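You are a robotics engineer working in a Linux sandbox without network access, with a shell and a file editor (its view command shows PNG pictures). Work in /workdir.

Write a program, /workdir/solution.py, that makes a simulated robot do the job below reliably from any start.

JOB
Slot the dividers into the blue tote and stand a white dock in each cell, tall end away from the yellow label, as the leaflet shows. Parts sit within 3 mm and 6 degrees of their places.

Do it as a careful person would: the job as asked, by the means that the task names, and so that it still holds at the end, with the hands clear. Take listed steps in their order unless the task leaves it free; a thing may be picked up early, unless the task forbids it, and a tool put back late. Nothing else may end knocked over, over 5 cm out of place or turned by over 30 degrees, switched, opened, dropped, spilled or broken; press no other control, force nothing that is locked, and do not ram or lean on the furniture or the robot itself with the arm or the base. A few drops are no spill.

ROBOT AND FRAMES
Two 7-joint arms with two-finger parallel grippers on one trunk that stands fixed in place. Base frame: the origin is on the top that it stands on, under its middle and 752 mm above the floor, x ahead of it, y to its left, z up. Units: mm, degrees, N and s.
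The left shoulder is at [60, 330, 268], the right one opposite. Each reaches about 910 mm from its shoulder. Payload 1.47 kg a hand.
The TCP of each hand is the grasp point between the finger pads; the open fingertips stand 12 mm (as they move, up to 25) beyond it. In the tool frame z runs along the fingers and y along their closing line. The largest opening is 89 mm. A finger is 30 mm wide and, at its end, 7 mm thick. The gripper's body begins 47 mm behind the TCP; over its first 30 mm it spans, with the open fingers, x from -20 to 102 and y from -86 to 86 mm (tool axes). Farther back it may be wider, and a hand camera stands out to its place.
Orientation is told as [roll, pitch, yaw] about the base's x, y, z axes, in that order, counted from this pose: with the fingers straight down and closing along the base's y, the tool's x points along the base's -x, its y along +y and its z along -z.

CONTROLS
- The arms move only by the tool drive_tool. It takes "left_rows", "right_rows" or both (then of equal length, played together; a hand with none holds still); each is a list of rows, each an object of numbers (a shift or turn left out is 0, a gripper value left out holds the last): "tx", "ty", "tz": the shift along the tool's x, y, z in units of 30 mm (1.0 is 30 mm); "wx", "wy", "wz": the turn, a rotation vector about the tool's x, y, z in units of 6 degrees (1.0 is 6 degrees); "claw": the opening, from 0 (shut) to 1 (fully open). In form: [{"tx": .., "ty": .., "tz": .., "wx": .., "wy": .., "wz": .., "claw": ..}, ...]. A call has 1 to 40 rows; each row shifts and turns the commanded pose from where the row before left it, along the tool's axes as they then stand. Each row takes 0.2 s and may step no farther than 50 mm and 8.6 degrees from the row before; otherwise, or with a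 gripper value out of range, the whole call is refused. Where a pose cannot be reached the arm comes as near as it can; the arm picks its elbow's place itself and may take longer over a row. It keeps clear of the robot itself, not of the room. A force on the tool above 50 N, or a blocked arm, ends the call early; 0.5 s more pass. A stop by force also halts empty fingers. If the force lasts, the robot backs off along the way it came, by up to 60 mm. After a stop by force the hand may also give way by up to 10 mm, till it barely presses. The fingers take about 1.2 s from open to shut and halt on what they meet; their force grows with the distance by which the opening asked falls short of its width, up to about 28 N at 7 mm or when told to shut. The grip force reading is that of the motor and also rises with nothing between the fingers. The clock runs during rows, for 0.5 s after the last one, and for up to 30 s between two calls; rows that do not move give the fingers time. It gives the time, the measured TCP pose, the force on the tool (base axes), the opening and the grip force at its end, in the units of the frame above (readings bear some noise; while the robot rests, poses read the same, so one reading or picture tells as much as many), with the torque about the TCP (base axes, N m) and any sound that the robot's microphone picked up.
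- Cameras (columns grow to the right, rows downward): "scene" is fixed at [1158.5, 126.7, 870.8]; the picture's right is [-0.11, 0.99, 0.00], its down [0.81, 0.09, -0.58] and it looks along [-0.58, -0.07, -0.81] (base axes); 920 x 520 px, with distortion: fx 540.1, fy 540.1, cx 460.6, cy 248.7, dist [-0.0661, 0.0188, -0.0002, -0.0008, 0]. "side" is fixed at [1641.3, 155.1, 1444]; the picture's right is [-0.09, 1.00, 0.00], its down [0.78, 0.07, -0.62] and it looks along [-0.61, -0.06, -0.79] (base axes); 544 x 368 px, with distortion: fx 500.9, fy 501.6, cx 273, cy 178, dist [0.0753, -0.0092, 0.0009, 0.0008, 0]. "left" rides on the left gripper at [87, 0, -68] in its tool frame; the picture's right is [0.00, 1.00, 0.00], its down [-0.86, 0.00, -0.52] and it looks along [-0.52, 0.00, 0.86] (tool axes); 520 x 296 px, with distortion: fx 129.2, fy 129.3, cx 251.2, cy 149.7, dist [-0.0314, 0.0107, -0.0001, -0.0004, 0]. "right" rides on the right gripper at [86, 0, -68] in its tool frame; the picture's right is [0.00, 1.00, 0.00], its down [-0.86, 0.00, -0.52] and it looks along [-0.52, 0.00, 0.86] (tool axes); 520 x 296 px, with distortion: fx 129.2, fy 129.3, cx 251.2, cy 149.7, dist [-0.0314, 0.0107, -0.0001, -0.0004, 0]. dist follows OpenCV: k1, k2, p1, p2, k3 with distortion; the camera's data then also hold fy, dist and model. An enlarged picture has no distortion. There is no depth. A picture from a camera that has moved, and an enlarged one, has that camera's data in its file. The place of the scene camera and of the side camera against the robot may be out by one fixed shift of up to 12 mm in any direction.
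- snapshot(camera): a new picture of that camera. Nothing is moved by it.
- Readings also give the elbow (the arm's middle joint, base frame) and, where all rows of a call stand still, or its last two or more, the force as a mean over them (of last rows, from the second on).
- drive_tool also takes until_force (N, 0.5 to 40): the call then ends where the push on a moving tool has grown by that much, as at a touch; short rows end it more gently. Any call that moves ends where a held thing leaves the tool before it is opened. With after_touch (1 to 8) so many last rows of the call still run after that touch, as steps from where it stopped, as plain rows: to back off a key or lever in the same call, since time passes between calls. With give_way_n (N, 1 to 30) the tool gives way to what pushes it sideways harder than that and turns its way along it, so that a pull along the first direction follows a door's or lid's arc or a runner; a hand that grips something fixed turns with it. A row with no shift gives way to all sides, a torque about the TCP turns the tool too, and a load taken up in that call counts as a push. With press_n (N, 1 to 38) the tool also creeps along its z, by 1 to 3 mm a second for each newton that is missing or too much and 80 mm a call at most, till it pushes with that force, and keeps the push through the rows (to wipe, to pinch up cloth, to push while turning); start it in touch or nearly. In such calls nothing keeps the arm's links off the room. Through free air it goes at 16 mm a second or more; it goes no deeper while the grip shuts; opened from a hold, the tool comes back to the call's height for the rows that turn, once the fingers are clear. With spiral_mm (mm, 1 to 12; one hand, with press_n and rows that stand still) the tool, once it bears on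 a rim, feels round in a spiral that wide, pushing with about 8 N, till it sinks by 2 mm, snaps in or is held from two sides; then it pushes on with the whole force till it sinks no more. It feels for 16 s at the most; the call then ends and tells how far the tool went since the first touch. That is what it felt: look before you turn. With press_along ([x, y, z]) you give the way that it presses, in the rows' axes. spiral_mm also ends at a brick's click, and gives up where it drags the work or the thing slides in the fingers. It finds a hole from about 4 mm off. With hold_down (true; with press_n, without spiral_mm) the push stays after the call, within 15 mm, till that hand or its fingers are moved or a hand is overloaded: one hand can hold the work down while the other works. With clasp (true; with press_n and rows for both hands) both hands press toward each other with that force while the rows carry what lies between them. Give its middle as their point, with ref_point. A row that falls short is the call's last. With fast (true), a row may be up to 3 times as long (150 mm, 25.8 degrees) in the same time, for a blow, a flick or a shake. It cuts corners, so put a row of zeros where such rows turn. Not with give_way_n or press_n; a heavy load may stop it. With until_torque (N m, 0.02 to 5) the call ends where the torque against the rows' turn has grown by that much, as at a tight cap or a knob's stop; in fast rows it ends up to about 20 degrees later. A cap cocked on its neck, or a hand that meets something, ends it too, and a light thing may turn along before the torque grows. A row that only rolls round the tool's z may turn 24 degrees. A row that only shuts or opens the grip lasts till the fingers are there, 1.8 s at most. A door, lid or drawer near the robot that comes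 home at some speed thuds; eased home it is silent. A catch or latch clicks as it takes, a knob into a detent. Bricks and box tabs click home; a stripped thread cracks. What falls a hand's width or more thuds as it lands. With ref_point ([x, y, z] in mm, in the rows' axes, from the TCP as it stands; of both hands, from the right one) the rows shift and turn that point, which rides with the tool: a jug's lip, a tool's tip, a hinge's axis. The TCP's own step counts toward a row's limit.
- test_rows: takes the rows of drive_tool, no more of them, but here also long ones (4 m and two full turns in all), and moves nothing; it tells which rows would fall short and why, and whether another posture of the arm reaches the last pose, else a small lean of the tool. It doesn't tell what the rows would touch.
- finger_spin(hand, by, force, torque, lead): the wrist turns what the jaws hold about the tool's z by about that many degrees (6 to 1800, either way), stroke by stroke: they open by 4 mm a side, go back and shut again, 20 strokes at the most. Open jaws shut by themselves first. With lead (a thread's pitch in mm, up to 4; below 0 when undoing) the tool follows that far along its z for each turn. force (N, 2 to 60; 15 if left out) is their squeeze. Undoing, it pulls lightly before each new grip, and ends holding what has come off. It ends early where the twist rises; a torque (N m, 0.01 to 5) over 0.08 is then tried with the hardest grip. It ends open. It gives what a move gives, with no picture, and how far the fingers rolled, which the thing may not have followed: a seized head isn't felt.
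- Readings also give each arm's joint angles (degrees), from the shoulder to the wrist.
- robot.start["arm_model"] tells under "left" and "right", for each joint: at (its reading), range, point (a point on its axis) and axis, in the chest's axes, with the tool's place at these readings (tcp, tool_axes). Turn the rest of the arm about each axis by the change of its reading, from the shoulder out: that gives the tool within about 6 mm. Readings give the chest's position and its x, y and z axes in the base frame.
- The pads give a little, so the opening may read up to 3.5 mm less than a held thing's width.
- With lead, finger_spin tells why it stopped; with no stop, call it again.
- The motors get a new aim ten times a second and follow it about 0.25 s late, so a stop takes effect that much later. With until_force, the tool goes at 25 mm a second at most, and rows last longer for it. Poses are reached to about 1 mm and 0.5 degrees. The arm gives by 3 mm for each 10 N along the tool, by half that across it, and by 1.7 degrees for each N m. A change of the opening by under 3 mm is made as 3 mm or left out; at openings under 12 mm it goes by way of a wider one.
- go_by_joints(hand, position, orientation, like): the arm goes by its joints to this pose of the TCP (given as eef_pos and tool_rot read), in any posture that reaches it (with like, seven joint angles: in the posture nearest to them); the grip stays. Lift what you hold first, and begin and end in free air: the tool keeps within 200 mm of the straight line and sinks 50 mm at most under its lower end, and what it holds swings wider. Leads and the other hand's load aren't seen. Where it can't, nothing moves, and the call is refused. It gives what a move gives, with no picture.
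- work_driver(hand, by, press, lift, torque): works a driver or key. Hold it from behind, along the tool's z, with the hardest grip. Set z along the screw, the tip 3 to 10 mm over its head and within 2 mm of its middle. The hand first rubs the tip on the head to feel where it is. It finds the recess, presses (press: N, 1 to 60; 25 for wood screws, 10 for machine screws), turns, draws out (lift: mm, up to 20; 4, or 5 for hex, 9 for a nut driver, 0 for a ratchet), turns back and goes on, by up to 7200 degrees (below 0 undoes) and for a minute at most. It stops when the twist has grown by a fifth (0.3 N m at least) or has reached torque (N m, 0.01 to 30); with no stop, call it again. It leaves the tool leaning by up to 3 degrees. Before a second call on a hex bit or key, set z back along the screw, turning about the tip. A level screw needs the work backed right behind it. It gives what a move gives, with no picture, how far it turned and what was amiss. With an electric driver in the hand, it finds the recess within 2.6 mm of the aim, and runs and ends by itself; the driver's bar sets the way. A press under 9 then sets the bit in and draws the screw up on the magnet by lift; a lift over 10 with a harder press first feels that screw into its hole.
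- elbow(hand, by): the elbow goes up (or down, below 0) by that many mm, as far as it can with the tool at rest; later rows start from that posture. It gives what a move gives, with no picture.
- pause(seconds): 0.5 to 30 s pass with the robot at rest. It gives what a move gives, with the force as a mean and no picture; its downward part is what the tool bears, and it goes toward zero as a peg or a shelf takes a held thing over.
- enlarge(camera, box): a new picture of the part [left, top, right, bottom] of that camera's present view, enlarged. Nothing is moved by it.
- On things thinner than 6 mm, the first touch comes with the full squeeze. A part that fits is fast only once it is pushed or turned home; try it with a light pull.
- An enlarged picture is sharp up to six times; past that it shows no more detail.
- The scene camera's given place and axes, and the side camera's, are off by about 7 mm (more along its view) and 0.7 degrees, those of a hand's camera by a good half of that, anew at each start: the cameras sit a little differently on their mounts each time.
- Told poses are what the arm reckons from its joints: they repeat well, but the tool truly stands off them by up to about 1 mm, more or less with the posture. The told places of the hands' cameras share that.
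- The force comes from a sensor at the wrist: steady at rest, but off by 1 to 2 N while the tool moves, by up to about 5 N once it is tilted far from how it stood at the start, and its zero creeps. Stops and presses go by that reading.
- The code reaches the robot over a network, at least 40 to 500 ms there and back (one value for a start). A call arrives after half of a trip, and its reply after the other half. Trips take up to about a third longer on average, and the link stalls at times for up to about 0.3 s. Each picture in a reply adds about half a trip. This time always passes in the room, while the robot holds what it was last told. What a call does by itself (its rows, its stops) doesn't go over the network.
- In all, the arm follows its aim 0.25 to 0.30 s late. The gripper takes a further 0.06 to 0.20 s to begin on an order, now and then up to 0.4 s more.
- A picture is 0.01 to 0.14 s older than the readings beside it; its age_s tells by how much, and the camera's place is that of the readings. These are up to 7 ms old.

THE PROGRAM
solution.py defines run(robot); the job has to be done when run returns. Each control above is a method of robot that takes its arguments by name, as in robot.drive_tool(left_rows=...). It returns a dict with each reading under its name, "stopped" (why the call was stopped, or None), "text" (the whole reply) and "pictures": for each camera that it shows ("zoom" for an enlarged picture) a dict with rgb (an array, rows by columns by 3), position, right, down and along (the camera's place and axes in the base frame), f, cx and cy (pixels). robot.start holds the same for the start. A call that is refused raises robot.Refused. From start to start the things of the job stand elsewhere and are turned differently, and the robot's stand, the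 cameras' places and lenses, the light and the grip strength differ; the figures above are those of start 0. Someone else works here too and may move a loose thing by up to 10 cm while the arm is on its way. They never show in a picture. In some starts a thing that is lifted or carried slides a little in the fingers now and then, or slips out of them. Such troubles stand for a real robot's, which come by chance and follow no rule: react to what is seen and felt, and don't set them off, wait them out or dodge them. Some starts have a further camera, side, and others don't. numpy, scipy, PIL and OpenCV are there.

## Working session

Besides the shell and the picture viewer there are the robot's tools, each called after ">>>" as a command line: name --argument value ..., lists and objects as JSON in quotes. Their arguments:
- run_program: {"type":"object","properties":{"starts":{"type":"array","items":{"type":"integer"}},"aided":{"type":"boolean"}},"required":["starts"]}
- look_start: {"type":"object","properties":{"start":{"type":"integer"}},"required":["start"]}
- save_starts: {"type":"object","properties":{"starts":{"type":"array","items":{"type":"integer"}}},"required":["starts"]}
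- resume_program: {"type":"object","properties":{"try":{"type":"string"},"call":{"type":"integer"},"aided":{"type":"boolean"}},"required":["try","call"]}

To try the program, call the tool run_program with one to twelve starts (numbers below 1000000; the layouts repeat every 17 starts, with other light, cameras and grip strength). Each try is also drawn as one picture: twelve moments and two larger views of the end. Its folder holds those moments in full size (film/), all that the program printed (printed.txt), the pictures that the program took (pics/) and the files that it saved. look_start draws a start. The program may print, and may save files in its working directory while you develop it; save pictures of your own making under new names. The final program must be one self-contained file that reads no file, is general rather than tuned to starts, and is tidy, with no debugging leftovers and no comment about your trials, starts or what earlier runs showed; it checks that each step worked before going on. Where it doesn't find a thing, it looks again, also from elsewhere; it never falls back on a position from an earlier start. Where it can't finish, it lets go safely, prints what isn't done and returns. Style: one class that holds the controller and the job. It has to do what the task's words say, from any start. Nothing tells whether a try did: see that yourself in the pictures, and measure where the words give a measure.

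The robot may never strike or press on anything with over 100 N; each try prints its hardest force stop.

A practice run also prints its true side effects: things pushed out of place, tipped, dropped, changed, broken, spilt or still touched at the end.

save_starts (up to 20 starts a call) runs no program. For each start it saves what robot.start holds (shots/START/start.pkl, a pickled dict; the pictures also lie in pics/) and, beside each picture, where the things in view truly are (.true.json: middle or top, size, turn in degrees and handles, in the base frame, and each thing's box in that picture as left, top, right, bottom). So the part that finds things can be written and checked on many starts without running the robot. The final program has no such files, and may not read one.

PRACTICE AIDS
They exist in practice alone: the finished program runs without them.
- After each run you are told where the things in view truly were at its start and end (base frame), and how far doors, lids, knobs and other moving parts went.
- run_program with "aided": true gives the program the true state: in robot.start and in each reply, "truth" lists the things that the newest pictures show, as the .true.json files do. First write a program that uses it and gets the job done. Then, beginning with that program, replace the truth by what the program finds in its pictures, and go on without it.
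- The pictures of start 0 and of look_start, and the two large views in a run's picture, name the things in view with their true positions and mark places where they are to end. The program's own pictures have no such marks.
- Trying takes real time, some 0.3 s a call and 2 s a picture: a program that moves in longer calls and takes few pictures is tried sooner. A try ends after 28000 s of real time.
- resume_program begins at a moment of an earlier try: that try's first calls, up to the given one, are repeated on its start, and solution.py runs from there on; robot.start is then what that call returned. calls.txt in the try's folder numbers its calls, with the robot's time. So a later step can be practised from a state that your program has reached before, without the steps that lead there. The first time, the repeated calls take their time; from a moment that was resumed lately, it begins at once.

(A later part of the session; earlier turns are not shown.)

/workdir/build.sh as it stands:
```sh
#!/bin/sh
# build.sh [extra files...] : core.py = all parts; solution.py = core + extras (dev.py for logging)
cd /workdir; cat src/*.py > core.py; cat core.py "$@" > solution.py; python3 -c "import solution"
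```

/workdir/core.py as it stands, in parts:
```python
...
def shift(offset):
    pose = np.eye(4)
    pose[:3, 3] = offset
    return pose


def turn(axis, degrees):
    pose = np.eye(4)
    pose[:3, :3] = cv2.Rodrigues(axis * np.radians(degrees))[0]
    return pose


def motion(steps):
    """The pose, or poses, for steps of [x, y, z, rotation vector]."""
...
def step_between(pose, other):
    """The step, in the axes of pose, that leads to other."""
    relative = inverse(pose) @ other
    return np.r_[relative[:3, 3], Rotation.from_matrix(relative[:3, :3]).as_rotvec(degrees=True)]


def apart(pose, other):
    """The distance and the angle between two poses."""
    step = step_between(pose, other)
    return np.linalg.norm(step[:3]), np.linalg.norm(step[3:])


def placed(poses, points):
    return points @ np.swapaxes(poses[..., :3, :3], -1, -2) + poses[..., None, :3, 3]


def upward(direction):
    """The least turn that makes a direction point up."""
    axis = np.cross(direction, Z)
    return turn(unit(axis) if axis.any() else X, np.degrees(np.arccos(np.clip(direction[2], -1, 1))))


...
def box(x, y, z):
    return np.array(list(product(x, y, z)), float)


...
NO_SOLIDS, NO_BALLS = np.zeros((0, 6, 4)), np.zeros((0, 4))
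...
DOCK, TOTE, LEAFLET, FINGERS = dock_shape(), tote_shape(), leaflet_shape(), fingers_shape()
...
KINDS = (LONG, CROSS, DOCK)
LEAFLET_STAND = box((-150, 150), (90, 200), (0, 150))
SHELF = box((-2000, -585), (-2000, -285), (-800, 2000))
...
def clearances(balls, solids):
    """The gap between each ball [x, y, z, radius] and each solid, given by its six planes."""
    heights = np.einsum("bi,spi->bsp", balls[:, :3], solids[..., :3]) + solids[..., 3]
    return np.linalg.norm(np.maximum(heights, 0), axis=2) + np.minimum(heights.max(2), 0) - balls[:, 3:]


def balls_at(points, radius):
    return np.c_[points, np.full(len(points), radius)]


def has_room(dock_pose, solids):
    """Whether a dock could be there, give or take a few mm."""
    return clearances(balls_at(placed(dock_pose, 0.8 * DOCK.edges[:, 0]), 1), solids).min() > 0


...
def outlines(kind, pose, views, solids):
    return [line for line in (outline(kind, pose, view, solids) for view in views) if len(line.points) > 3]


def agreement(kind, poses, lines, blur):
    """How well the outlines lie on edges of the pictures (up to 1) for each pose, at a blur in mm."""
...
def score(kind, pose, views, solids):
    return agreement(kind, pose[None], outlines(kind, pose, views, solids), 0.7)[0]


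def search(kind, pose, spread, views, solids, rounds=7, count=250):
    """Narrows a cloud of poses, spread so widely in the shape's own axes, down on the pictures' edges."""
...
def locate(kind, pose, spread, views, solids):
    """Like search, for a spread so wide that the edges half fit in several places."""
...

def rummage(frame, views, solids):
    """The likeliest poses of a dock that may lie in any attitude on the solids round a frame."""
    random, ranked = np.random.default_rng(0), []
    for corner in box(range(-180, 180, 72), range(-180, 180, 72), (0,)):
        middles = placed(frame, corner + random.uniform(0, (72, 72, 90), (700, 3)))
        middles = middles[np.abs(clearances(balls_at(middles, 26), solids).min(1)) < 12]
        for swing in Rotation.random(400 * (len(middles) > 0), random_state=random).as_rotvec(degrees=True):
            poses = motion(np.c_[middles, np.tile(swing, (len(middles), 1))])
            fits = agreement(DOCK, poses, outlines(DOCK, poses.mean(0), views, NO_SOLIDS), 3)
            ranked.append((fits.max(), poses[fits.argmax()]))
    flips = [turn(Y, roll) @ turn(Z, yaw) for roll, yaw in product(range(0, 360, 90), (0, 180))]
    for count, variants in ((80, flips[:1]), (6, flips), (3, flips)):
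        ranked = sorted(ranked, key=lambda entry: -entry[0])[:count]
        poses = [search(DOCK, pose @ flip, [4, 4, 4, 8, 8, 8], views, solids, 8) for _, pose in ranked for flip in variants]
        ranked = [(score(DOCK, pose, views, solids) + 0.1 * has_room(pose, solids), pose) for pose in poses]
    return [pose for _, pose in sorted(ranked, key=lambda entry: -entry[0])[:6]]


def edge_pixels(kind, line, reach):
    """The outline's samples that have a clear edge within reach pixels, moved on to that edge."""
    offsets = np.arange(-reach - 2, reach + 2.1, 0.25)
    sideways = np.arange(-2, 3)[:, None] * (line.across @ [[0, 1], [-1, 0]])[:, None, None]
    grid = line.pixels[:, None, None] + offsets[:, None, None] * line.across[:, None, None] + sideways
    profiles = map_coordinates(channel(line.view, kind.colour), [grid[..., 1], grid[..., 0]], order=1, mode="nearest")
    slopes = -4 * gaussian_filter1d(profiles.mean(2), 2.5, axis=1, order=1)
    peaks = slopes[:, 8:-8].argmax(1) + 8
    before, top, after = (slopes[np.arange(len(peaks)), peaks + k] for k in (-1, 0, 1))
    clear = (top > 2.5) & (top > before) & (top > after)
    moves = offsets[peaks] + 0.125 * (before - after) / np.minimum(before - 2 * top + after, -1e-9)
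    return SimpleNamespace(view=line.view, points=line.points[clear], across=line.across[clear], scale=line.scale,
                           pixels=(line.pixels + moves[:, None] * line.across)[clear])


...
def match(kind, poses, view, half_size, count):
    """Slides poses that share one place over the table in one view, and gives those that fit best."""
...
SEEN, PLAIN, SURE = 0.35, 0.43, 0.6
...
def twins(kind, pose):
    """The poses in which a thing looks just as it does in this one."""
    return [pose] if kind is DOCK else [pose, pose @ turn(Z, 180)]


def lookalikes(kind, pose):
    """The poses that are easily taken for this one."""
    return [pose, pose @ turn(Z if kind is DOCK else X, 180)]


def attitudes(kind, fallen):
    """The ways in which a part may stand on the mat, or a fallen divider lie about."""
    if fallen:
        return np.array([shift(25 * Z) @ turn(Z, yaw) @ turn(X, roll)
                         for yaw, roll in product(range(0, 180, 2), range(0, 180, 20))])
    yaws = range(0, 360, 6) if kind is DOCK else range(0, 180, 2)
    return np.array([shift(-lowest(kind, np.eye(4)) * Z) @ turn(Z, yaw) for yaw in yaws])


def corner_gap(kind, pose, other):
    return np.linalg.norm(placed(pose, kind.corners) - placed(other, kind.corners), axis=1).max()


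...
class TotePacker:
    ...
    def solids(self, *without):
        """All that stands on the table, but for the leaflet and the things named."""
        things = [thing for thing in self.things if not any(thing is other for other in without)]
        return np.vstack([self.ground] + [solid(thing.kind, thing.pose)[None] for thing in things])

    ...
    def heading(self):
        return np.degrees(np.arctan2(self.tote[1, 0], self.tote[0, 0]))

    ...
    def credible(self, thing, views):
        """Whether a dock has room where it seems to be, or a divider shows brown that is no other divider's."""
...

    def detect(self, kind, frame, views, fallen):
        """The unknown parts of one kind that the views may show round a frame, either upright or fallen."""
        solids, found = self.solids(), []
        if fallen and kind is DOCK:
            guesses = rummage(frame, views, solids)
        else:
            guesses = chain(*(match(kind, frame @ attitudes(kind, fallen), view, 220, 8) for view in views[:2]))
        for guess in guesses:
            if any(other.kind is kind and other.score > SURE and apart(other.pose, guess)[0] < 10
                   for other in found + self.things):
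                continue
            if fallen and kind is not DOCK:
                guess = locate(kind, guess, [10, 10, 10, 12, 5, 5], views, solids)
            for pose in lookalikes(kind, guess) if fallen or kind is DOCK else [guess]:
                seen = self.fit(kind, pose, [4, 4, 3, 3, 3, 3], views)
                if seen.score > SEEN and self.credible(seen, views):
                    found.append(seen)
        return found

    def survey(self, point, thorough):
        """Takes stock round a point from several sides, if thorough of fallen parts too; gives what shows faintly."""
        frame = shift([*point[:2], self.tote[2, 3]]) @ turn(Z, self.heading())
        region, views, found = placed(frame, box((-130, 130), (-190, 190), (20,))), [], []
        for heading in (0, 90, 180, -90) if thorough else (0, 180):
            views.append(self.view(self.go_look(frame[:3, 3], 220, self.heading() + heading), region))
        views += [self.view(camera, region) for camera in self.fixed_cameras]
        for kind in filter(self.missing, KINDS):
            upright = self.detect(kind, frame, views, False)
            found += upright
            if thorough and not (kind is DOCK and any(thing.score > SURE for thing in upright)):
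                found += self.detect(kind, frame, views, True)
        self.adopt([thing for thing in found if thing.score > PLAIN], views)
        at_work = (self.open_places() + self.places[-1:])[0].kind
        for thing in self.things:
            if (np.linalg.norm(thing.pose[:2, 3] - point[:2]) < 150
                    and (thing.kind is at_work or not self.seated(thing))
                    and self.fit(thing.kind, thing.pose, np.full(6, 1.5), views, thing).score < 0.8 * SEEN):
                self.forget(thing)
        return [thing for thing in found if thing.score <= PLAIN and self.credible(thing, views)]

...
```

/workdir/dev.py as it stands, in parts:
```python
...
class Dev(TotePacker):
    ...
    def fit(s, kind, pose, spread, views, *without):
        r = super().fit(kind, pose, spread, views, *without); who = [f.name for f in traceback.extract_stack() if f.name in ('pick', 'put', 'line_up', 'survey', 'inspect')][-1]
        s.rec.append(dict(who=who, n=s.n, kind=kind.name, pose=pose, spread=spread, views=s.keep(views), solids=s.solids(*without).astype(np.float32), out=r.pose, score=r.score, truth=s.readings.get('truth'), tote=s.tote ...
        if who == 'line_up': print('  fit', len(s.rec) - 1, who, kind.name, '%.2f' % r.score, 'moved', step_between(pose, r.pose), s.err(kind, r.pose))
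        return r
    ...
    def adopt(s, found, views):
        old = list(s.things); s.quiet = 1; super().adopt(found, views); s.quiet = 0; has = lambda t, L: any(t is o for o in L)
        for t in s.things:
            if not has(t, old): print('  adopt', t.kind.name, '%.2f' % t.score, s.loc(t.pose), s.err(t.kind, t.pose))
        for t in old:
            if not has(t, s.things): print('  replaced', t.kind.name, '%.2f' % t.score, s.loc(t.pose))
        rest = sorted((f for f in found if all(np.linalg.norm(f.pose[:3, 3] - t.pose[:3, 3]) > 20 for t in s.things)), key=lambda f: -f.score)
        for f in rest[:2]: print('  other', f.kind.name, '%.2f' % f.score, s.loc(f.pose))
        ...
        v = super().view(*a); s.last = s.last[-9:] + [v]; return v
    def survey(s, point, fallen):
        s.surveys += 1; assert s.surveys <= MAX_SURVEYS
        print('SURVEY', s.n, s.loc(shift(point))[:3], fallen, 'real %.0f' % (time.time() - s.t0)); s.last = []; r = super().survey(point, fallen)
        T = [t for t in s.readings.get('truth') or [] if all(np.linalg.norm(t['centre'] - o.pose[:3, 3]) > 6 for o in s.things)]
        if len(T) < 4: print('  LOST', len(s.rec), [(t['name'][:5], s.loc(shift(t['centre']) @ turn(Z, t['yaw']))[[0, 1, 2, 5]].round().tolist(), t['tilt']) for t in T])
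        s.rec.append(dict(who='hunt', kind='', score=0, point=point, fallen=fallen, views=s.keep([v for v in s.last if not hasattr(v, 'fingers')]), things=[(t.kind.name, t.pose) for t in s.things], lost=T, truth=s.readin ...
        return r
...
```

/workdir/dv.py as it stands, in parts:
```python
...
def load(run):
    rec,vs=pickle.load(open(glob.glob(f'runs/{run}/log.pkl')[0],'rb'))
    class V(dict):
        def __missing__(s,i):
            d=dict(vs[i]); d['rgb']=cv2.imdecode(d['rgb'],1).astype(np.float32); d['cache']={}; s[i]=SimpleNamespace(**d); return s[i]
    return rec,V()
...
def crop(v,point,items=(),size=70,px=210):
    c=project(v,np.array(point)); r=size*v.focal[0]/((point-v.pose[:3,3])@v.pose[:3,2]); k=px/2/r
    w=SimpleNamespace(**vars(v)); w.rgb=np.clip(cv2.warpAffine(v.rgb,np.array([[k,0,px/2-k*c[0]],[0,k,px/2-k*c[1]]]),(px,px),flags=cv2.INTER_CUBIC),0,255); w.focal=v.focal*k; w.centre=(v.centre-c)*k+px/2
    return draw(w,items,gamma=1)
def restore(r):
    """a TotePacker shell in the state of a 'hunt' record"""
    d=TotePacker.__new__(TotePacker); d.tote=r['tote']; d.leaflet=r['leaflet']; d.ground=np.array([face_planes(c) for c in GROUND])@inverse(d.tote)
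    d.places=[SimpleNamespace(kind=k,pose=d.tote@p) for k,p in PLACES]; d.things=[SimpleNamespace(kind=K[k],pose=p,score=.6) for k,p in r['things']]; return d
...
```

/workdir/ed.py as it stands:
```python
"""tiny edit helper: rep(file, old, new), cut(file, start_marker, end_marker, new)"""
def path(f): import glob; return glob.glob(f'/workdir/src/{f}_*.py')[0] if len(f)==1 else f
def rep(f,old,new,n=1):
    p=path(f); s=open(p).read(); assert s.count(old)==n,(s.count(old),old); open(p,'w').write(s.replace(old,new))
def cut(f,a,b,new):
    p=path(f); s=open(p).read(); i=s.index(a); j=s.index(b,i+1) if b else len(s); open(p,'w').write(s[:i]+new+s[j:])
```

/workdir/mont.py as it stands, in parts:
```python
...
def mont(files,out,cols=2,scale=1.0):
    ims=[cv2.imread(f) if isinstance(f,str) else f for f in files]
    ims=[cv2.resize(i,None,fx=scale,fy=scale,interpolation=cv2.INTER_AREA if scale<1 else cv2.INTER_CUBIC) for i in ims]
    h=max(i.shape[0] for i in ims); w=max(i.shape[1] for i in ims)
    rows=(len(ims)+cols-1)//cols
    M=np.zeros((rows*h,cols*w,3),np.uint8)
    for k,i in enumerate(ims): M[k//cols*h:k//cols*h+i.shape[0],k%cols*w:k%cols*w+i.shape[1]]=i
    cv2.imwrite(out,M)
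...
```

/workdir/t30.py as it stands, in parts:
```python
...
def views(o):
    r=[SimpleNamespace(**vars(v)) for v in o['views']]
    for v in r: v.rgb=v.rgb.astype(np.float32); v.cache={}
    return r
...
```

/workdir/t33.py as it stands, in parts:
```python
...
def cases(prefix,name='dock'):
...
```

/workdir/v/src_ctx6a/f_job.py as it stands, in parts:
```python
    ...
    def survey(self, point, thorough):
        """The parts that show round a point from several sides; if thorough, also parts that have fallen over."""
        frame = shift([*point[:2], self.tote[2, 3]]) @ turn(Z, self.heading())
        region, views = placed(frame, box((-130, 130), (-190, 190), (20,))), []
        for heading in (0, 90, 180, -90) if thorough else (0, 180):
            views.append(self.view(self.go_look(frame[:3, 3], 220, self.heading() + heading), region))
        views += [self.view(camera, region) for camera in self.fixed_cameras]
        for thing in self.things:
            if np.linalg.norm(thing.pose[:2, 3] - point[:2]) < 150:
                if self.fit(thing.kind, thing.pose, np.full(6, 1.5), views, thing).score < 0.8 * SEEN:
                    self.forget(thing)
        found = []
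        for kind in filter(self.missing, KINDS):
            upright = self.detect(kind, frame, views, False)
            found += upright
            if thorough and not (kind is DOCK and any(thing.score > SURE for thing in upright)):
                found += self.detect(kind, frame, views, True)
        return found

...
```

```bash
cd /workdir && python3 - <<'E'
from ed import *
cut('e','def attitudes','def corner_gap','''def resting(kind, face):
    """The poses in which a part lies with one face on the mat."""
    plane, yaws = kind.planes[face], range(0, 360, 6) if kind is DOCK else range(0, 180, 2)
    return np.array([shift(-plane[3] * Z) @ turn(Z, yaw) @ upward(-plane[:3]) for yaw in yaws])


def guesses(kind, frame, views, solids):
    """Batches of poses that a part may have round a frame: first upright, then fallen in ever less usual ways."""
    def matches(poses, count):
        return [pose for view in views[:2] for pose in match(kind, frame @ poses, view, 220, count)]

    if kind is DOCK:
        yield [pose @ flip for pose in matches(resting(kind, 4), 8) for flip in FLIPS[:2]]
        lying = [pose for face in (0, 1, 2, 3, 5) for pose in matches(resting(kind, face), 12)]
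        yield sift([pose for pose in lying if has_room(pose, solids)], views, solids)
        yield sift(rummage(frame, views, solids), views, solids)
    else:
        yield matches(resting(kind, 4), 8)
        rolled = np.array([shift(25 * Z) @ turn(Z, yaw) @ turn(X, roll)
                           for yaw, roll in product(range(0, 180, 2), range(0, 180, 20))])
        yield [pose for guess in matches(rolled, 8)
               for pose in lookalikes(kind, locate(kind, guess, [10, 10, 10, 12, 5, 5], views, solids))]


''')
cut('b','def rummage','def edge_pixels','''def rummage(frame, views, solids):
    """Rough poses for a dock that may lie in any attitude on the solids round a frame."""
    random, ranked = np.random.default_rng(0), []
    for corner in box(range(-180, 180, 72), range(-180, 180, 72), (0,)):
        middles = placed(frame, corner + random.uniform(0, (72, 72, 90), (700, 3)))
        middles = middles[np.abs(clearances(balls_at(middles, 26), solids).min(1)) < 12]
        for swing in Rotation.random(400 * (len(middles) > 0), random_state=random).as_rotvec(degrees=True):
            poses = motion(np.c_[middles, np.tile(swing, (len(middles), 1))])
            fits = agreement(DOCK, poses, outlines(DOCK, poses.mean(0), views, NO_SOLIDS), 3)
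            ranked.append((fits.max(), poses[fits.argmax()]))
    return [pose for _, pose in sorted(ranked, key=lambda entry: -entry[0])[:80]]


def sift(poses, views, solids):
    """Refines rough poses of a dock, tries the better ones every way up, and gives the best."""
    for flips, count in ((FLIPS[:1], 6), (FLIPS, 3), (FLIPS, 6)):
        poses = [search(DOCK, pose @ flip, [4, 4, 4, 8, 8, 8], views, solids, 8) for pose in poses for flip in flips]
        poses = sorted(poses, key=lambda pose: -score(DOCK, pose, views, solids) - 0.1 * has_room(pose, solids))[:count]
    return poses


''')
rep('a','LEAFLET_STAND =','FLIPS = [turn(Y, roll) @ turn(Z, yaw) for roll, yaw in product(range(0, 360, 90), (0, 180))]\nLEAFLET_STAND =')
cut('f','    def detect','    def survey','''    def detect(self, kind, frame, views, thorough):
        """The unknown parts of one kind that the views may show round a frame."""
        found = []
        for batch in guesses(kind, frame, views, self.solids()):
            sure = [thing.pose for thing in self.things if thing.kind is kind and thing.score > SURE]
            for guess in batch:
                if all(max(apart(pose, guess)) > 10 for pose in sure):
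                    seen = self.fit(kind, guess, [4, 4, 3, 3, 3, 3], views)
                    if seen.score > SEEN and self.credible(seen, views):
                        found.append(seen)
                        sure += twins(kind, seen.pose) if seen.score > SURE else []
            if not thorough or (kind is DOCK and any(thing.score > SURE for thing in found)):
                break
        return found

''')
cut('f','        for kind in filter(self.missing, KINDS):\n            upright','        self.adopt(','''        found = [thing for kind in filter(self.missing, KINDS) for thing in self.detect(kind, frame, views, thorough)]
''')
rep('f','region, views, found = placed(frame, box((-130, 130), (-190, 190), (20,))), [], []','region, views = placed(frame, box((-130, 130), (-190, 190), (20,))), []')
E
./build.sh dev.py
cat > t40.py <<'E'
"""lying docks: t40.py RUNS"""
from t33 import *
from multiprocessing import Pool
def tilt(p): return np.degrees(np.arccos(np.clip(p[2,2],-1,1)))
def job(a):
    run,i=a; rec,V=load(run); r=rec[i]; views=[V[k] for k in r['views']]; L=[t for t in r['lost'] if 'dock' in t['name']]; d=restore(r); t=time.time()
    frame=shift([*r['point'][:2],d.tote[2,3]])@turn(Z,d.heading()); g=guesses(DOCK,frame,views,d.solids()); next(g); f=[d.fit(DOCK,p,[4,4,3,3,3,3],views) for p in next(g)]; f.sort(key=lambda t:-t.score)
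    b=f[0]; T=min(L,key=lambda t:np.linalg.norm(t['centre']-b.pose[:3,3])); c=np.array(T['centre']); alt=[x for x in f if corner_gap(DOCK,b.pose,x.pose)>12]
    print(run[4:],i,step_between(frame,shift(c))[:3].round(),'best %.2f alt %.2f'%(b.score,alt[0].score if alt else 0),d.credible(b,views),b.pose[:3,3]-c,'tilt %.0f/%d'%(tilt(b.pose),T['tilt']),'%.0fs'%(time.time()-t),flush=True)
    return [crop(v,c,[(DOCK,b.pose,d.solids(),(0,0,255))],55,150) for v in views[:5]]
if __name__=='__main__':
    A=[(run,i) for p in sys.argv[1].split(',') for run,i,r,views,L in cases(p) if any(t['tilt']>75 for t in L)]
    with Pool(2) as p: ims=sum(p.map(job,A,1),[])
    mont(ims[:40],'v/a.png',10,1)
E
rm -f v/a.png; OMP_NUM_THREADS=1 timeout 570 python3 t40.py 017,022,023
```

```text
start207 149 [-87. -22.  19.] best 0.63 alt 0.59 False [ 2.6 -4.1 -4.9] tilt 163/99 8s
start15 187 [-88.  34.  23.] best 0.59 alt 0.52 True [-0.5 -0.4  0.8] tilt 78/81 11s
start209 1032 [40.  9. 18.] best 0.57 alt 0.53 False [-3.  -1.2 -6.4] tilt 164/99 9s
start210 322 [109.  29.  19.] best 0.49 alt 0.47 False [-1.2 -2.2 -3.4] tilt 170/99 10s
start212 396 [-137.   35.   19.] best 0.57 alt 0.56 False [ 7.1  1.1 -4.6] tilt 162/99 10s
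start215 429 [-95.  58.  19.] best 0.62 alt 0.58 False [ 2.1  2.  -4.2] tilt 165/99 8s
```

View /workdir/v/a.png

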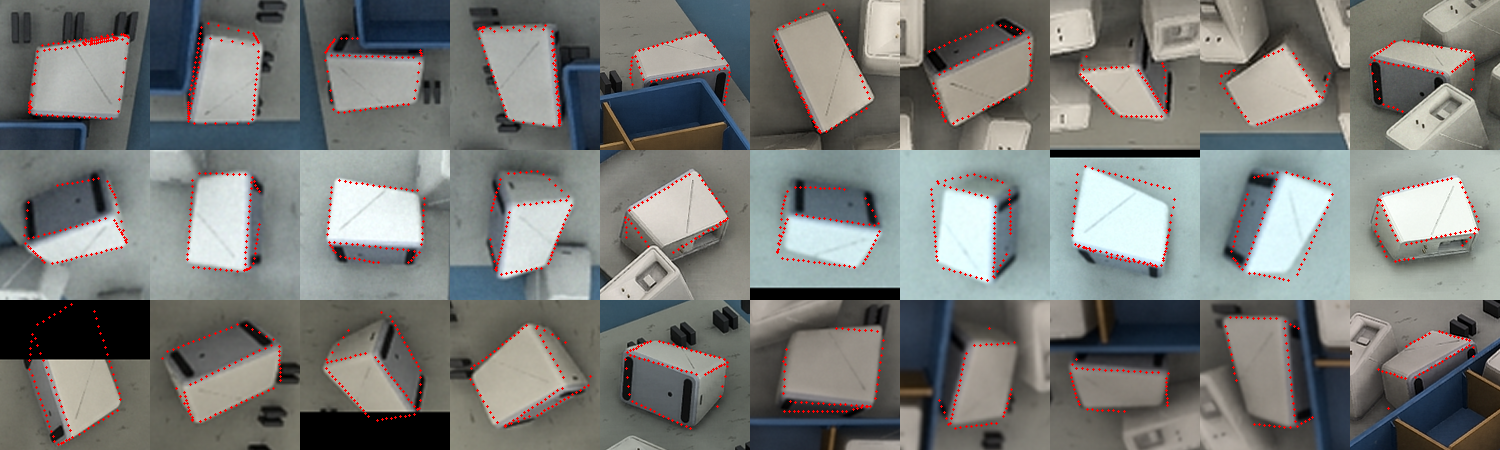

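```bash
cd /workdir && wc -l src/*.py && cat src/a_geom.py
```

```text
  212 src/a_geom.py
  226 src/b_vision.py
   93 src/c_arm.py
   53 src/d_grasps.py
  356 src/e_job.py
  374 src/f_job.py
 1314 total
"""Fills the blue tote with its dividers and docks, in the order of the leaflet.

Lengths are in mm and angles in degrees; a pose is a 4 x 4 matrix. The tote's frame has its origin on the
mat under the tote's middle, y pointing away from the yellow label and z up.
"""
from contextlib import suppress
from itertools import chain, combinations, groupby, product
from types import SimpleNamespace

import cv2
import numpy as np
from scipy.ndimage import gaussian_filter1d, map_coordinates
from scipy.spatial.distance import cdist
from scipy.spatial.transform import Rotation

X, Y, Z = np.eye(3)


# ---------------------------------------------------------------- poses

def unit(vectors):
    return vectors / (np.linalg.norm(vectors, axis=-1, keepdims=True) + 1e-12)


def shift(offset):
    pose = np.eye(4)
    pose[:3, 3] = offset
    return pose


def turn(axis, degrees):
    pose = np.eye(4)
    pose[:3, :3] = cv2.Rodrigues(axis * np.radians(degrees))[0]
    return pose


def motion(steps):
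    """The pose, or poses, for steps of [x, y, z, rotation vector]."""
    steps = np.asarray(steps, float)
    poses = np.tile(np.eye(4), steps.shape[:-1] + (1, 1))
    poses[..., :3, :3] = Rotation.from_rotvec(steps[..., 3:], degrees=True).as_matrix()
    poses[..., :3, 3] = steps[..., :3]
    return poses


def inverse(pose):
    return np.linalg.inv(pose)


def step_between(pose, other):
    """The step, in the axes of pose, that leads to other."""
    relative = inverse(pose) @ other
    return np.r_[relative[:3, 3], Rotation.from_matrix(relative[:3, :3]).as_rotvec(degrees=True)]


def apart(pose, other):
    """The distance and the angle between two poses."""
    step = step_between(pose, other)
    return np.linalg.norm(step[:3]), np.linalg.norm(step[3:])


def placed(poses, points):
    return points @ np.swapaxes(poses[..., :3, :3], -1, -2) + poses[..., None, :3, 3]


def upward(direction):
    """The least turn that makes a direction point up."""
    axis = np.cross(direction, Z)
    return turn(unit(axis) if axis.any() else X, np.degrees(np.arccos(np.clip(direction[2], -1, 1))))


# ---------------------------------------------------------------- shapes

def box(x, y, z):
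    return np.array(list(product(x, y, z)), float)


def face_planes(corners):
    """The planes [normal, offset] of a solid whose eight corners are ordered as box orders them."""
    planes = []
    for axis, side in product(range(3), range(2)):
        face = corners.reshape(2, 2, 2, 3).take(side, axis).reshape(4, 3)
        normal = unit(np.cross(face[3] - face[0], face[2] - face[1]))
        normal *= np.sign(normal @ (face.mean(0) - corners.mean(0)))
        planes.append(np.r_[normal, -normal @ face.mean(0)])
    return np.array(planes)


def edge(start, end, spacing, normal, outward, other_normal=0 * Z, other_outward=0 * Z):
    """Samples of an edge: point, direction and, for both its faces, the normal and the way off that face."""
    start, end = np.array(start, float), np.array(end, float)
    points = np.linspace(start, end, max(2, round(np.linalg.norm(end - start) / spacing) + 1))
    return [[point, unit(end - start), normal, outward, other_normal, other_outward] for point in points]


def solid_edges(corners, spacing, trim):
    """Samples of the twelve edges of a solid, kept trim away from its rounded corners."""
    normals, samples = face_planes(corners)[:, :3], []
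    for (first, second), i, j in product(combinations(range(3), 2), range(2), range(2)):
        start, end = corners.reshape(2, 2, 2, 3).take(j, second).take(i, first)
        inset = unit(end - start) * min(trim, 0.4 * np.linalg.norm(end - start))
        a, b = normals[2 * first + i], normals[2 * second + j]
        samples += edge(start + inset, end - inset, spacing, a, unit(b - a * (a @ b)), b, unit(a - b * (a @ b)))
    return samples


def shape(name, colour, corners, edges):
    return SimpleNamespace(name=name, colour=colour, corners=corners, planes=face_planes(corners),
                           edges=np.array(edges))


def dock_shape():
    """A tapered block about its middle, with a pocket in its sloping top at the tall end, +y."""
    corners = np.array([[side * x, y, z] for side in (-1, 1) for x, y, z in
                        ((22, -33, -23.5), (15.7, -29.8, 13.3), (22, 33, -23.5), (15.7, 29.7, 23))])
    rounded = np.clip(corners, (-21.8, -32.4, -22.5), (21.8, 32.4, 23))
    edges = [sample for sample in solid_edges(rounded, 4, 5) if abs(sample[1][2]) < 0.5]
    for x, y, z in corners[1::2]:
        side, end = np.sign(x) * X, np.sign(y) * Y
        edges += edge(20.3 * side + 31.5 * end - 18 * Z, [x, y, z - 3] - side - end, 8,
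                      side + 0.15 * Z, end, end + 0.1 * Z, side)
    edges += edge((-5.9, 5.5, 18.3), (-5.9, 20, 21), 1.3, Z, X) + edge((10, 5.5, 18.3), (10, 20, 21), 1.3, Z, -X)
    edges += edge((-3.5, 2.5, 17.8), (7.5, 2.5, 17.8), 1.3, Z, Y) + edge((-3.5, 23, 21.6), (7.5, 23, 21.6), 1.3, Z, -Y)
    return shape("dock", "white", corners, edges)


def divider_shape(name, length, notches, notch_side):
    """A strip about its middle, x along it and z toward the edge that ends on top."""
    corners = box((-length / 2, length / 2), (-1.2, 1.2), (-17, 17))
    edges = solid_edges(corners, 5, 3)
    for x, side, face in product(notches, (-1, 1), (-1, 1)):
        foot = (x + 1.8 * side) * X + 1.2 * face * Y
        edges += edge(foot + 2 * notch_side * Z, foot + 14 * notch_side * Z, 3, face * Y, -side * X)
    return shape(name, "tan", corners, edges)


def tote_shape():
    """The tote, known by its rim and its foot."""
    edges = []
    for out, along, half in ((X, Y, 105.1), (-X, Y, 105.1), (Y, X, 112.3), (-Y, X, 112.3)):
        edges += edge(half * out + RIM * Z - 94 * along, half * out + RIM * Z + 94 * along, 6, Z, out)
        edges += edge(half * out - 80 * along, half * out + 80 * along, 6, out - 0.15 * Z, out - Z)
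    return shape("tote", "blue", box((-105.1, 105.1), (-112.3, 112.3), (0, RIM)), edges)


def station_shape():
    """The tote together with the outline of its mat, which is less blue than the table."""
    edges = np.array([sample for sample in solid_edges(MAT, 8, 10) if abs(sample[1][2]) < 0.5])
    edges[:, [3, 5]] *= -1
    return shape("station", "blue", MAT, np.vstack([TOTE.edges, edges]))


def leaflet_shape():
    """The leaning board about the middle of its foot."""
    corners = placed(LEAFLET_LEAN, box((-209, 209), (0, 3), (3.5, 306.5)))
    return shape("leaflet", "white", corners, solid_edges(corners, 12, 5))


def fingers_shape():
    """The wide open fingers in the tool's frame, by the edges that the hand's camera sees."""
    edges = []
    for side in (-1, 1):
        edges += edge((-10, 44.45 * side, 11), (10, 44.45 * side, 11), 2, -side * Y, Z)
        edges += edge((-14.4, 44.45 * side, 5), (-14.4, 44.45 * side, -24), 2, -side * Y, -X)
        edges += edge((14, 47.5 * side, 12.1), (14, 50 * side, 12.1), 0.5, X, Z)
        edges += edge((15, 52.2 * side, 7), (15, 52.2 * side, -1), 1, X, side * Y)
    return shape("fingers", "black", box((-15, 15), (-52, 52), (-30, 12)), edges)


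NO_SOLIDS, NO_BALLS = np.zeros((0, 6, 4)), np.zeros((0, 4))
RIM, FLOOR, TABLE = 39.4, 4.0, -9.0
COLUMN, ROW = 51.4, 73.4
MAT = box((-359, 359), (-141.5, 157.2), (TABLE, 0))
LEAFLET_LEAN = turn(X, -29.7)
DOCK, TOTE, LEAFLET, FINGERS = dock_shape(), tote_shape(), leaflet_shape(), fingers_shape()
STATION = station_shape()
LONG = divider_shape("long divider", 216.6, (-ROW / 2, ROW / 2), 1)
CROSS = divider_shape("cross divider", 202.0, (-COLUMN, 0, COLUMN), -1)
KINDS = (LONG, CROSS, DOCK)
FLIPS = [turn(Y, roll) @ turn(Z, yaw) for roll, yaw in product(range(0, 360, 90), (0, 180))]
LEAFLET_STAND = box((-150, 150), (90, 200), (0, 150))
SHELF = box((-2000, -585), (-2000, -285), (-800, 2000))
LEVELS = [box((-2000, 2000), (-2000, 2000), (-60, TABLE)), MAT, box((-105, 105), (-112, 112), (TABLE, FLOOR))]
GROUND = LEVELS + [box((x + end - 9, x + end + 9), (y - 7, y + 7), (0, 11)) for end in (-78, 78)
                   for x, y in ((-240, 64), (-240, 102), (-240, 140), (240, 64), (240, 102))]
GROUND += [box((101.6 * side, 105.1 * side), (-112.3, 112.3), (0, RIM)) for side in (-1, 1)]
GROUND += [box((-105.1, 105.1), (108.9 * side, 112.3 * side), (0, RIM)) for side in (-1, 1)]
PLACES = [(LONG, shift([column * COLUMN, 0, FLOOR + 17]) @ turn(Z, 90)) for column in (1, 0, -1)]
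PLACES += [(CROSS, shift([0, row * ROW, FLOOR + 17])) for row in (0.5, -0.5)]
PLACES += [(DOCK, shift([column * COLUMN, row * ROW, FLOOR + 23.5]))
           for row, column in product((1, 0, -1), (-1.5, -0.5, 0.5, 1.5))]
DOCK_SPOTS = np.array([shift([x, y, 23.5]) @ turn(Z, yaw) for x, y, yaw in
                       product((-320, -245, -170, 170, 245, 320), (-95, -50, -5), range(0, 360, 90))])
DIVIDER_SPOTS = np.array([shift([0, y, RIM + 1.2]) @ turn(Z, yaw) @ turn(X, roll)
                          for y, yaw, roll in product((-60, 0), (0, 180), (90, -90))])


def clearances(balls, solids):
    """The gap between each ball [x, y, z, radius] and each solid, given by its six planes."""
    heights = np.einsum("bi,spi->bsp", balls[:, :3], solids[..., :3]) + solids[..., 3]
    return np.linalg.norm(np.maximum(heights, 0), axis=2) + np.minimum(heights.max(2), 0) - balls[:, 3:]


def balls_at(points, radius):
    return np.c_[points, np.full(len(points), radius)]


def has_room(dock_pose, solids):
    """Whether a dock could be there, give or take a few mm."""
    return clearances(balls_at(placed(dock_pose, 0.8 * DOCK.edges[:, 0]), 1), solids).min() > 0
```

```bash
cd /workdir && sed -n 1,520p src/b_vision.py
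```

```text
# ---------------------------------------------------------------- pictures

def make_view(picture, camera, mount, balls):
    """A picture with its lens, its told and its corrected pose, and the robot's balls at that moment."""
    told = shift(picture["position"])
    told[:3, :3] = Rotation.from_matrix(np.c_[picture["right"], picture["down"], picture["along"]]).as_matrix()
    return SimpleNamespace(
        camera=camera, rgb=np.asarray(picture["rgb"], np.float32), told=told, pose=told @ motion(mount),
        focal=np.array([picture["f"], picture.get("fy", picture["f"])]), dist=picture.get("dist"),
        centre=np.array([picture["cx"], picture["cy"]]) - 0.5, balls=balls, cache={})


def project(view, points):
    local = (points - view.pose[:3, 3]) @ view.pose[:3, :3]
    flat = np.clip(local[..., :2] / np.maximum(local[..., 2:], 1e-3), -5, 5)
    if view.dist is not None:
        k1, k2, p1, p2, k3 = view.dist
        square = (flat ** 2).sum(-1, keepdims=True)
        gain = 1 + square * (k1 + square * (k2 + square * k3)) + 2 * (flat @ [p2, p1])[..., None]
        flat = flat * gain + square * [p2, p1]
    return flat * view.focal + view.centre


def sample(image, pixels):
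    """The image's values at an array of pixels with two leading axes; zero outside it."""
    return cv2.remap(image, pixels.astype(np.float32), None, cv2.INTER_LINEAR)


def channel(view, colour):
    """An image in which things of that colour are bright."""
    if colour not in view.cache:
        red, green, blue = np.moveaxis(view.rgb, 2, 0)
        view.cache[colour] = {
            "white": lambda: view.rgb.mean(2) - 0.6 * np.abs(cv2.GaussianBlur(red - blue, (0, 0), 0.7)),
            "blue": lambda: 0.5 * (blue - red),
            "tan": lambda: 1.5 * np.maximum(red - blue, -10),
            "yellow": lambda: 200 * (green - blue - 2 * np.abs(red - green)) / (green + blue + 20),
            "black": lambda: -blue}[colour]()
    return view.cache[colour]


def redness(colours):
    return (colours[..., 0] - colours[..., 1]) / (colours.sum(-1) + 20)


def falls(image, blur):
    """For each pixel the way in which the image falls; its length nears 1 on a clear edge."""
    smooth = cv2.GaussianBlur(image, (0, 0), blur)
    slope = -np.dstack(np.gradient(smooth)[::-1]) * np.hypot(blur, 1)
    return slope / (np.linalg.norm(slope, axis=2, keepdims=True) + 4)


def in_sight(view, points, solids, behind=-4):
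    """Which points lie in the picture, with neither the robot nor a solid in front of them or that far behind."""
    eye, pixels = view.pose[:3, 3], project(view, points)
    seen = ((pixels > 3) & (pixels < np.array(view.rgb.shape[1::-1]) - 4)).all(1)
    depths, rays = np.linalg.norm(points - eye, axis=1), unit(points - eye)
    balls = view.balls[np.linalg.norm(view.balls[:, :3] - eye, axis=1) > view.balls[:, 3] + 12]
    along = rays @ (balls[:, :3] - eye).T
    across = ((balls[:, :3] - eye) ** 2).sum(1) - along ** 2
    seen &= ~((across < balls[:, 3] ** 2) & (along > 0) & (along < depths[:, None])).any(1)
    if len(solids):
        rates = np.einsum("ri,spi->rsp", rays, solids[..., :3]) + 1e-9
        crossings = -(solids[..., :3] @ eye + solids[..., 3]) / rates
        enter, leave = np.where(rates < 0, crossings, 0).max(2), np.where(rates > 0, crossings, 1e9).min(2)
        seen &= ~((enter < leave) & (enter < depths[:, None] + behind)).any(1)
    return seen


def facing(kind, pose, eye):
    """The edge samples that show from the eye: points, directions and the ways toward their darker side."""
    points, tangents, normal, outward, other_normal, other_outward = np.moveaxis(kind.edges, 1, 0)
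    to_eye = (eye - pose[:3, 3]) @ pose[:3, :3] - points
    first, second = (normal * to_eye).sum(1) > 0, (other_normal * to_eye).sum(1) > 0
    lighter = (normal - other_normal) @ pose[2, :3]
    outward = np.where((first & (~second | (lighter > 0)))[:, None], outward, other_outward)
    shown = (first ^ second) | (first & second & (np.abs(lighter) > 0.5) & (kind.colour == "white"))
    return np.array([points, points + tangents, points + outward])[:, shown]


def crossing(pixels, ahead, beyond):
    """Unit steps across the edges that run from pixels to ahead, toward beyond."""
    across = unit(ahead - pixels) @ [[0, 1], [-1, 0]]
    return across * np.sign(((beyond - pixels) * across).sum(1))[:, None]


def outline(kind, pose, view, solids):
    """The shape's edge samples that are in sight, with the ways in which the picture falls across them."""
    samples = facing(kind, pose, view.pose[:3, 3])
    samples = samples[:, in_sight(view, placed(pose, samples[0]), solids)]
    pixels = project(view, placed(pose, samples))
    scale = view.focal[0] / np.linalg.norm(pose[:3, 3] - view.pose[:3, 3])
    return SimpleNamespace(view=view, points=samples[0], pixels=pixels[0], across=crossing(*pixels), scale=scale)


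def outlines(kind, pose, views, solids):
    return [line for line in (outline(kind, pose, view, solids) for view in views) if len(line.points) > 3]


def agreement(kind, poses, lines, blur):
    """How well the outlines lie on edges of the pictures (up to 1) for each pose, at a blur in mm."""
    total, count = np.zeros(len(poses)), 10
    for line in lines:
        key = kind.colour, 2 ** int(np.clip(np.round(np.log2(blur * line.scale)), 0, 3))
        if key not in line.view.cache:
            line.view.cache[key] = falls(channel(line.view, kind.colour), key[1]).astype(np.float32)
        found = sample(line.view.cache[key], project(line.view, placed(poses, line.points)))
        total += np.einsum("pei,ei->p", found, line.across)
        count += len(line.points)
    return total / count


def score(kind, pose, views, solids):
    return agreement(kind, pose[None], outlines(kind, pose, views, solids), 0.7)[0]


def search(kind, pose, spread, views, solids, rounds=7, count=250):
    """Narrows a cloud of poses, spread so widely in the shape's own axes, down on the pictures' edges."""
    random = np.random.default_rng(0)
    mean, scatter = np.zeros(6), np.diag(np.square(spread) + 1e-6)
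    for index in range(rounds):
        if index % 2 == 0:
            lines = outlines(kind, pose @ motion(mean), views, solids)
        steps = np.vstack([mean, random.multivariate_normal(mean, scatter, count)])
        blur = max(0.7, 0.5 * np.median(spread[:3]) * 0.65 ** index)
        best = steps[np.argsort(-agreement(kind, pose @ motion(steps), lines, blur))[:count // 16]]
        mean, scatter = best[:count // 40].mean(0), 0.8 * np.cov(best.T) + 0.15 * scatter
    return pose @ motion(mean)


def locate(kind, pose, spread, views, solids):
    """Like search, for a spread so wide that the edges half fit in several places."""
    poses = pose @ motion(np.random.default_rng(0).uniform(-2.5, 2.5, (12000, 6)) * spread)
    lines = outlines(kind, pose, views, solids)
    fits = np.hstack([agreement(kind, batch, lines, spread[0] / 5) for batch in np.split(poses, 24)])
    poses = [search(kind, guess, np.divide(spread, [4, 4, 2, 1, 1, 1]), views, solids, 9)
             for guess in poses[np.argsort(-fits)[:12]]]
    return max(poses, key=lambda pose: score(kind, pose, views, solids))


def rummage(frame, views, solids):
    """Rough poses for a dock that may lie in any attitude on the solids round a frame."""
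    random, ranked = np.random.default_rng(0), []
    for corner in box(range(-180, 180, 72), range(-180, 180, 72), (0,)):
        middles = placed(frame, corner + random.uniform(0, (72, 72, 90), (700, 3)))
        middles = middles[np.abs(clearances(balls_at(middles, 26), solids).min(1)) < 12]
        for swing in Rotation.random(400 * (len(middles) > 0), random_state=random).as_rotvec(degrees=True):
            poses = motion(np.c_[middles, np.tile(swing, (len(middles), 1))])
            fits = agreement(DOCK, poses, outlines(DOCK, poses.mean(0), views, NO_SOLIDS), 3)
            ranked.append((fits.max(), poses[fits.argmax()]))
    return [pose for _, pose in sorted(ranked, key=lambda entry: -entry[0])[:80]]


def sift(poses, views, solids):
    """Refines rough poses of a dock, tries the better ones every way up, and gives the best."""
    for flips, count in ((FLIPS[:1], 6), (FLIPS, 3), (FLIPS, 6)):
        poses = [search(DOCK, pose @ flip, [4, 4, 4, 8, 8, 8], views, solids, 8) for pose in poses for flip in flips]
        poses = sorted(poses, key=lambda pose: -score(DOCK, pose, views, solids) - 0.1 * has_room(pose, solids))[:count]
    return poses


def edge_pixels(kind, line, reach):
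    """The outline's samples that have a clear edge within reach pixels, moved on to that edge."""
    offsets = np.arange(-reach - 2, reach + 2.1, 0.25)
    sideways = np.arange(-2, 3)[:, None] * (line.across @ [[0, 1], [-1, 0]])[:, None, None]
    grid = line.pixels[:, None, None] + offsets[:, None, None] * line.across[:, None, None] + sideways
    profiles = map_coordinates(channel(line.view, kind.colour), [grid[..., 1], grid[..., 0]], order=1, mode="nearest")
    slopes = -4 * gaussian_filter1d(profiles.mean(2), 2.5, axis=1, order=1)
    peaks = slopes[:, 8:-8].argmax(1) + 8
    before, top, after = (slopes[np.arange(len(peaks)), peaks + k] for k in (-1, 0, 1))
    clear = (top > 2.5) & (top > before) & (top > after)
    moves = offsets[peaks] + 0.125 * (before - after) / np.minimum(before - 2 * top + after, -1e-9)
    return SimpleNamespace(view=line.view, points=line.points[clear], across=line.across[clear], scale=line.scale,
                           pixels=(line.pixels + moves[:, None] * line.across)[clear])


def misses(line, poses):
    """How far each sample is off its edge for each pose, in units of the edge's uncertainty."""
    gaps = project(line.view, placed(poses, line.points)) - line.pixels
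    return (gaps * line.across).sum(-1) / max(1.0, 0.6 * line.scale)


def polish(kind, pose, spread, views, solids, prior=None):
    """Fits a pose that is nearly right to the edges; it is held to prior within spread."""
    prior = pose if prior is None else prior
    step, stiffness = step_between(prior, pose), np.maximum(spread, 0.01) ** -2.0
    for reach in (2.0, 1.0):
        lines = [edge_pixels(kind, line, max(1.5, reach * line.scale))
                 for line in outlines(kind, prior @ motion(step), views, solids)]
        for _ in range(4 if lines else 0):
            poses = prior @ motion(step + 0.01 * np.eye(7, 6, -1))
            errors = np.hstack([misses(line, poses) for line in lines])
            rates = (errors[1:] - errors[0]) / 0.01
            weighted = 0.2 * rates / (1 + errors[0] ** 2)
            step -= np.linalg.solve(weighted @ rates.T + np.diag(stiffness), weighted @ errors[0] + stiffness * step)
    return prior @ motion(step)


def match(kind, poses, view, half_size, count):
    """Slides poses that share one place over the table in one view, and gives those that fit best."""
    pitch, eye, middle = 2.0, view.pose[:3, 3], poses[0][:2, 3]
    band = 8 * eye[2] / half_size
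    heights = placed(poses, kind.corners)[..., 2]
    level = max(heights.max() - band / 2, heights.mean())
    xs, ys = (np.arange(-half_size, half_size, pitch) + centre for centre in middle)
    grid = np.dstack([*np.meshgrid(xs, ys), np.full((len(ys), len(xs)), level)])
    blur = max(0.3, 0.7 * view.focal[0] / np.linalg.norm(poses[0][:3, 3] - eye))
    flat = sample(cv2.GaussianBlur(channel(view, kind.colour), (0, 0), blur), project(view, grid))
    slopes = cv2.split(falls(flat, 1.0).astype(np.float32))
    best, best_index = np.zeros(flat.shape, np.float32), np.zeros(flat.shape, int)
    for index, pose in enumerate(poses):
        samples = placed(pose, facing(kind, pose, eye))
        rays = samples[:, np.abs(samples[0, :, 2] - level) < band] - eye
        cells = (eye[:2] + rays[..., :2] * (level - eye[2]) / rays[..., 2:] - middle) / pitch
        radius = int(np.abs(cells).max(initial=0)) + 1
        kernel = np.zeros((2 * radius + 1, 2 * radius + 1, 2), np.float32)
        columns, rows = np.round(cells[0].T).astype(int) + radius
        np.add.at(kernel, (rows, columns), crossing(*cells) / (len(rows) + 10))
        fit = sum(cv2.filter2D(slope, -1, part) for slope, part in zip(slopes, cv2.split(kernel)))
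        best_index[fit > best] = index
        best = np.maximum(best, fit)
    peaks = np.argwhere((best == cv2.dilate(best, np.ones((11, 11)))) & (best > 0.2))
    peaks = sorted(map(tuple, peaks), key=lambda peak: -best[peak])[:count]
    return [shift([xs[j] - middle[0], ys[i] - middle[1], 0]) @ poses[best_index[i, j]] for i, j in peaks]
```

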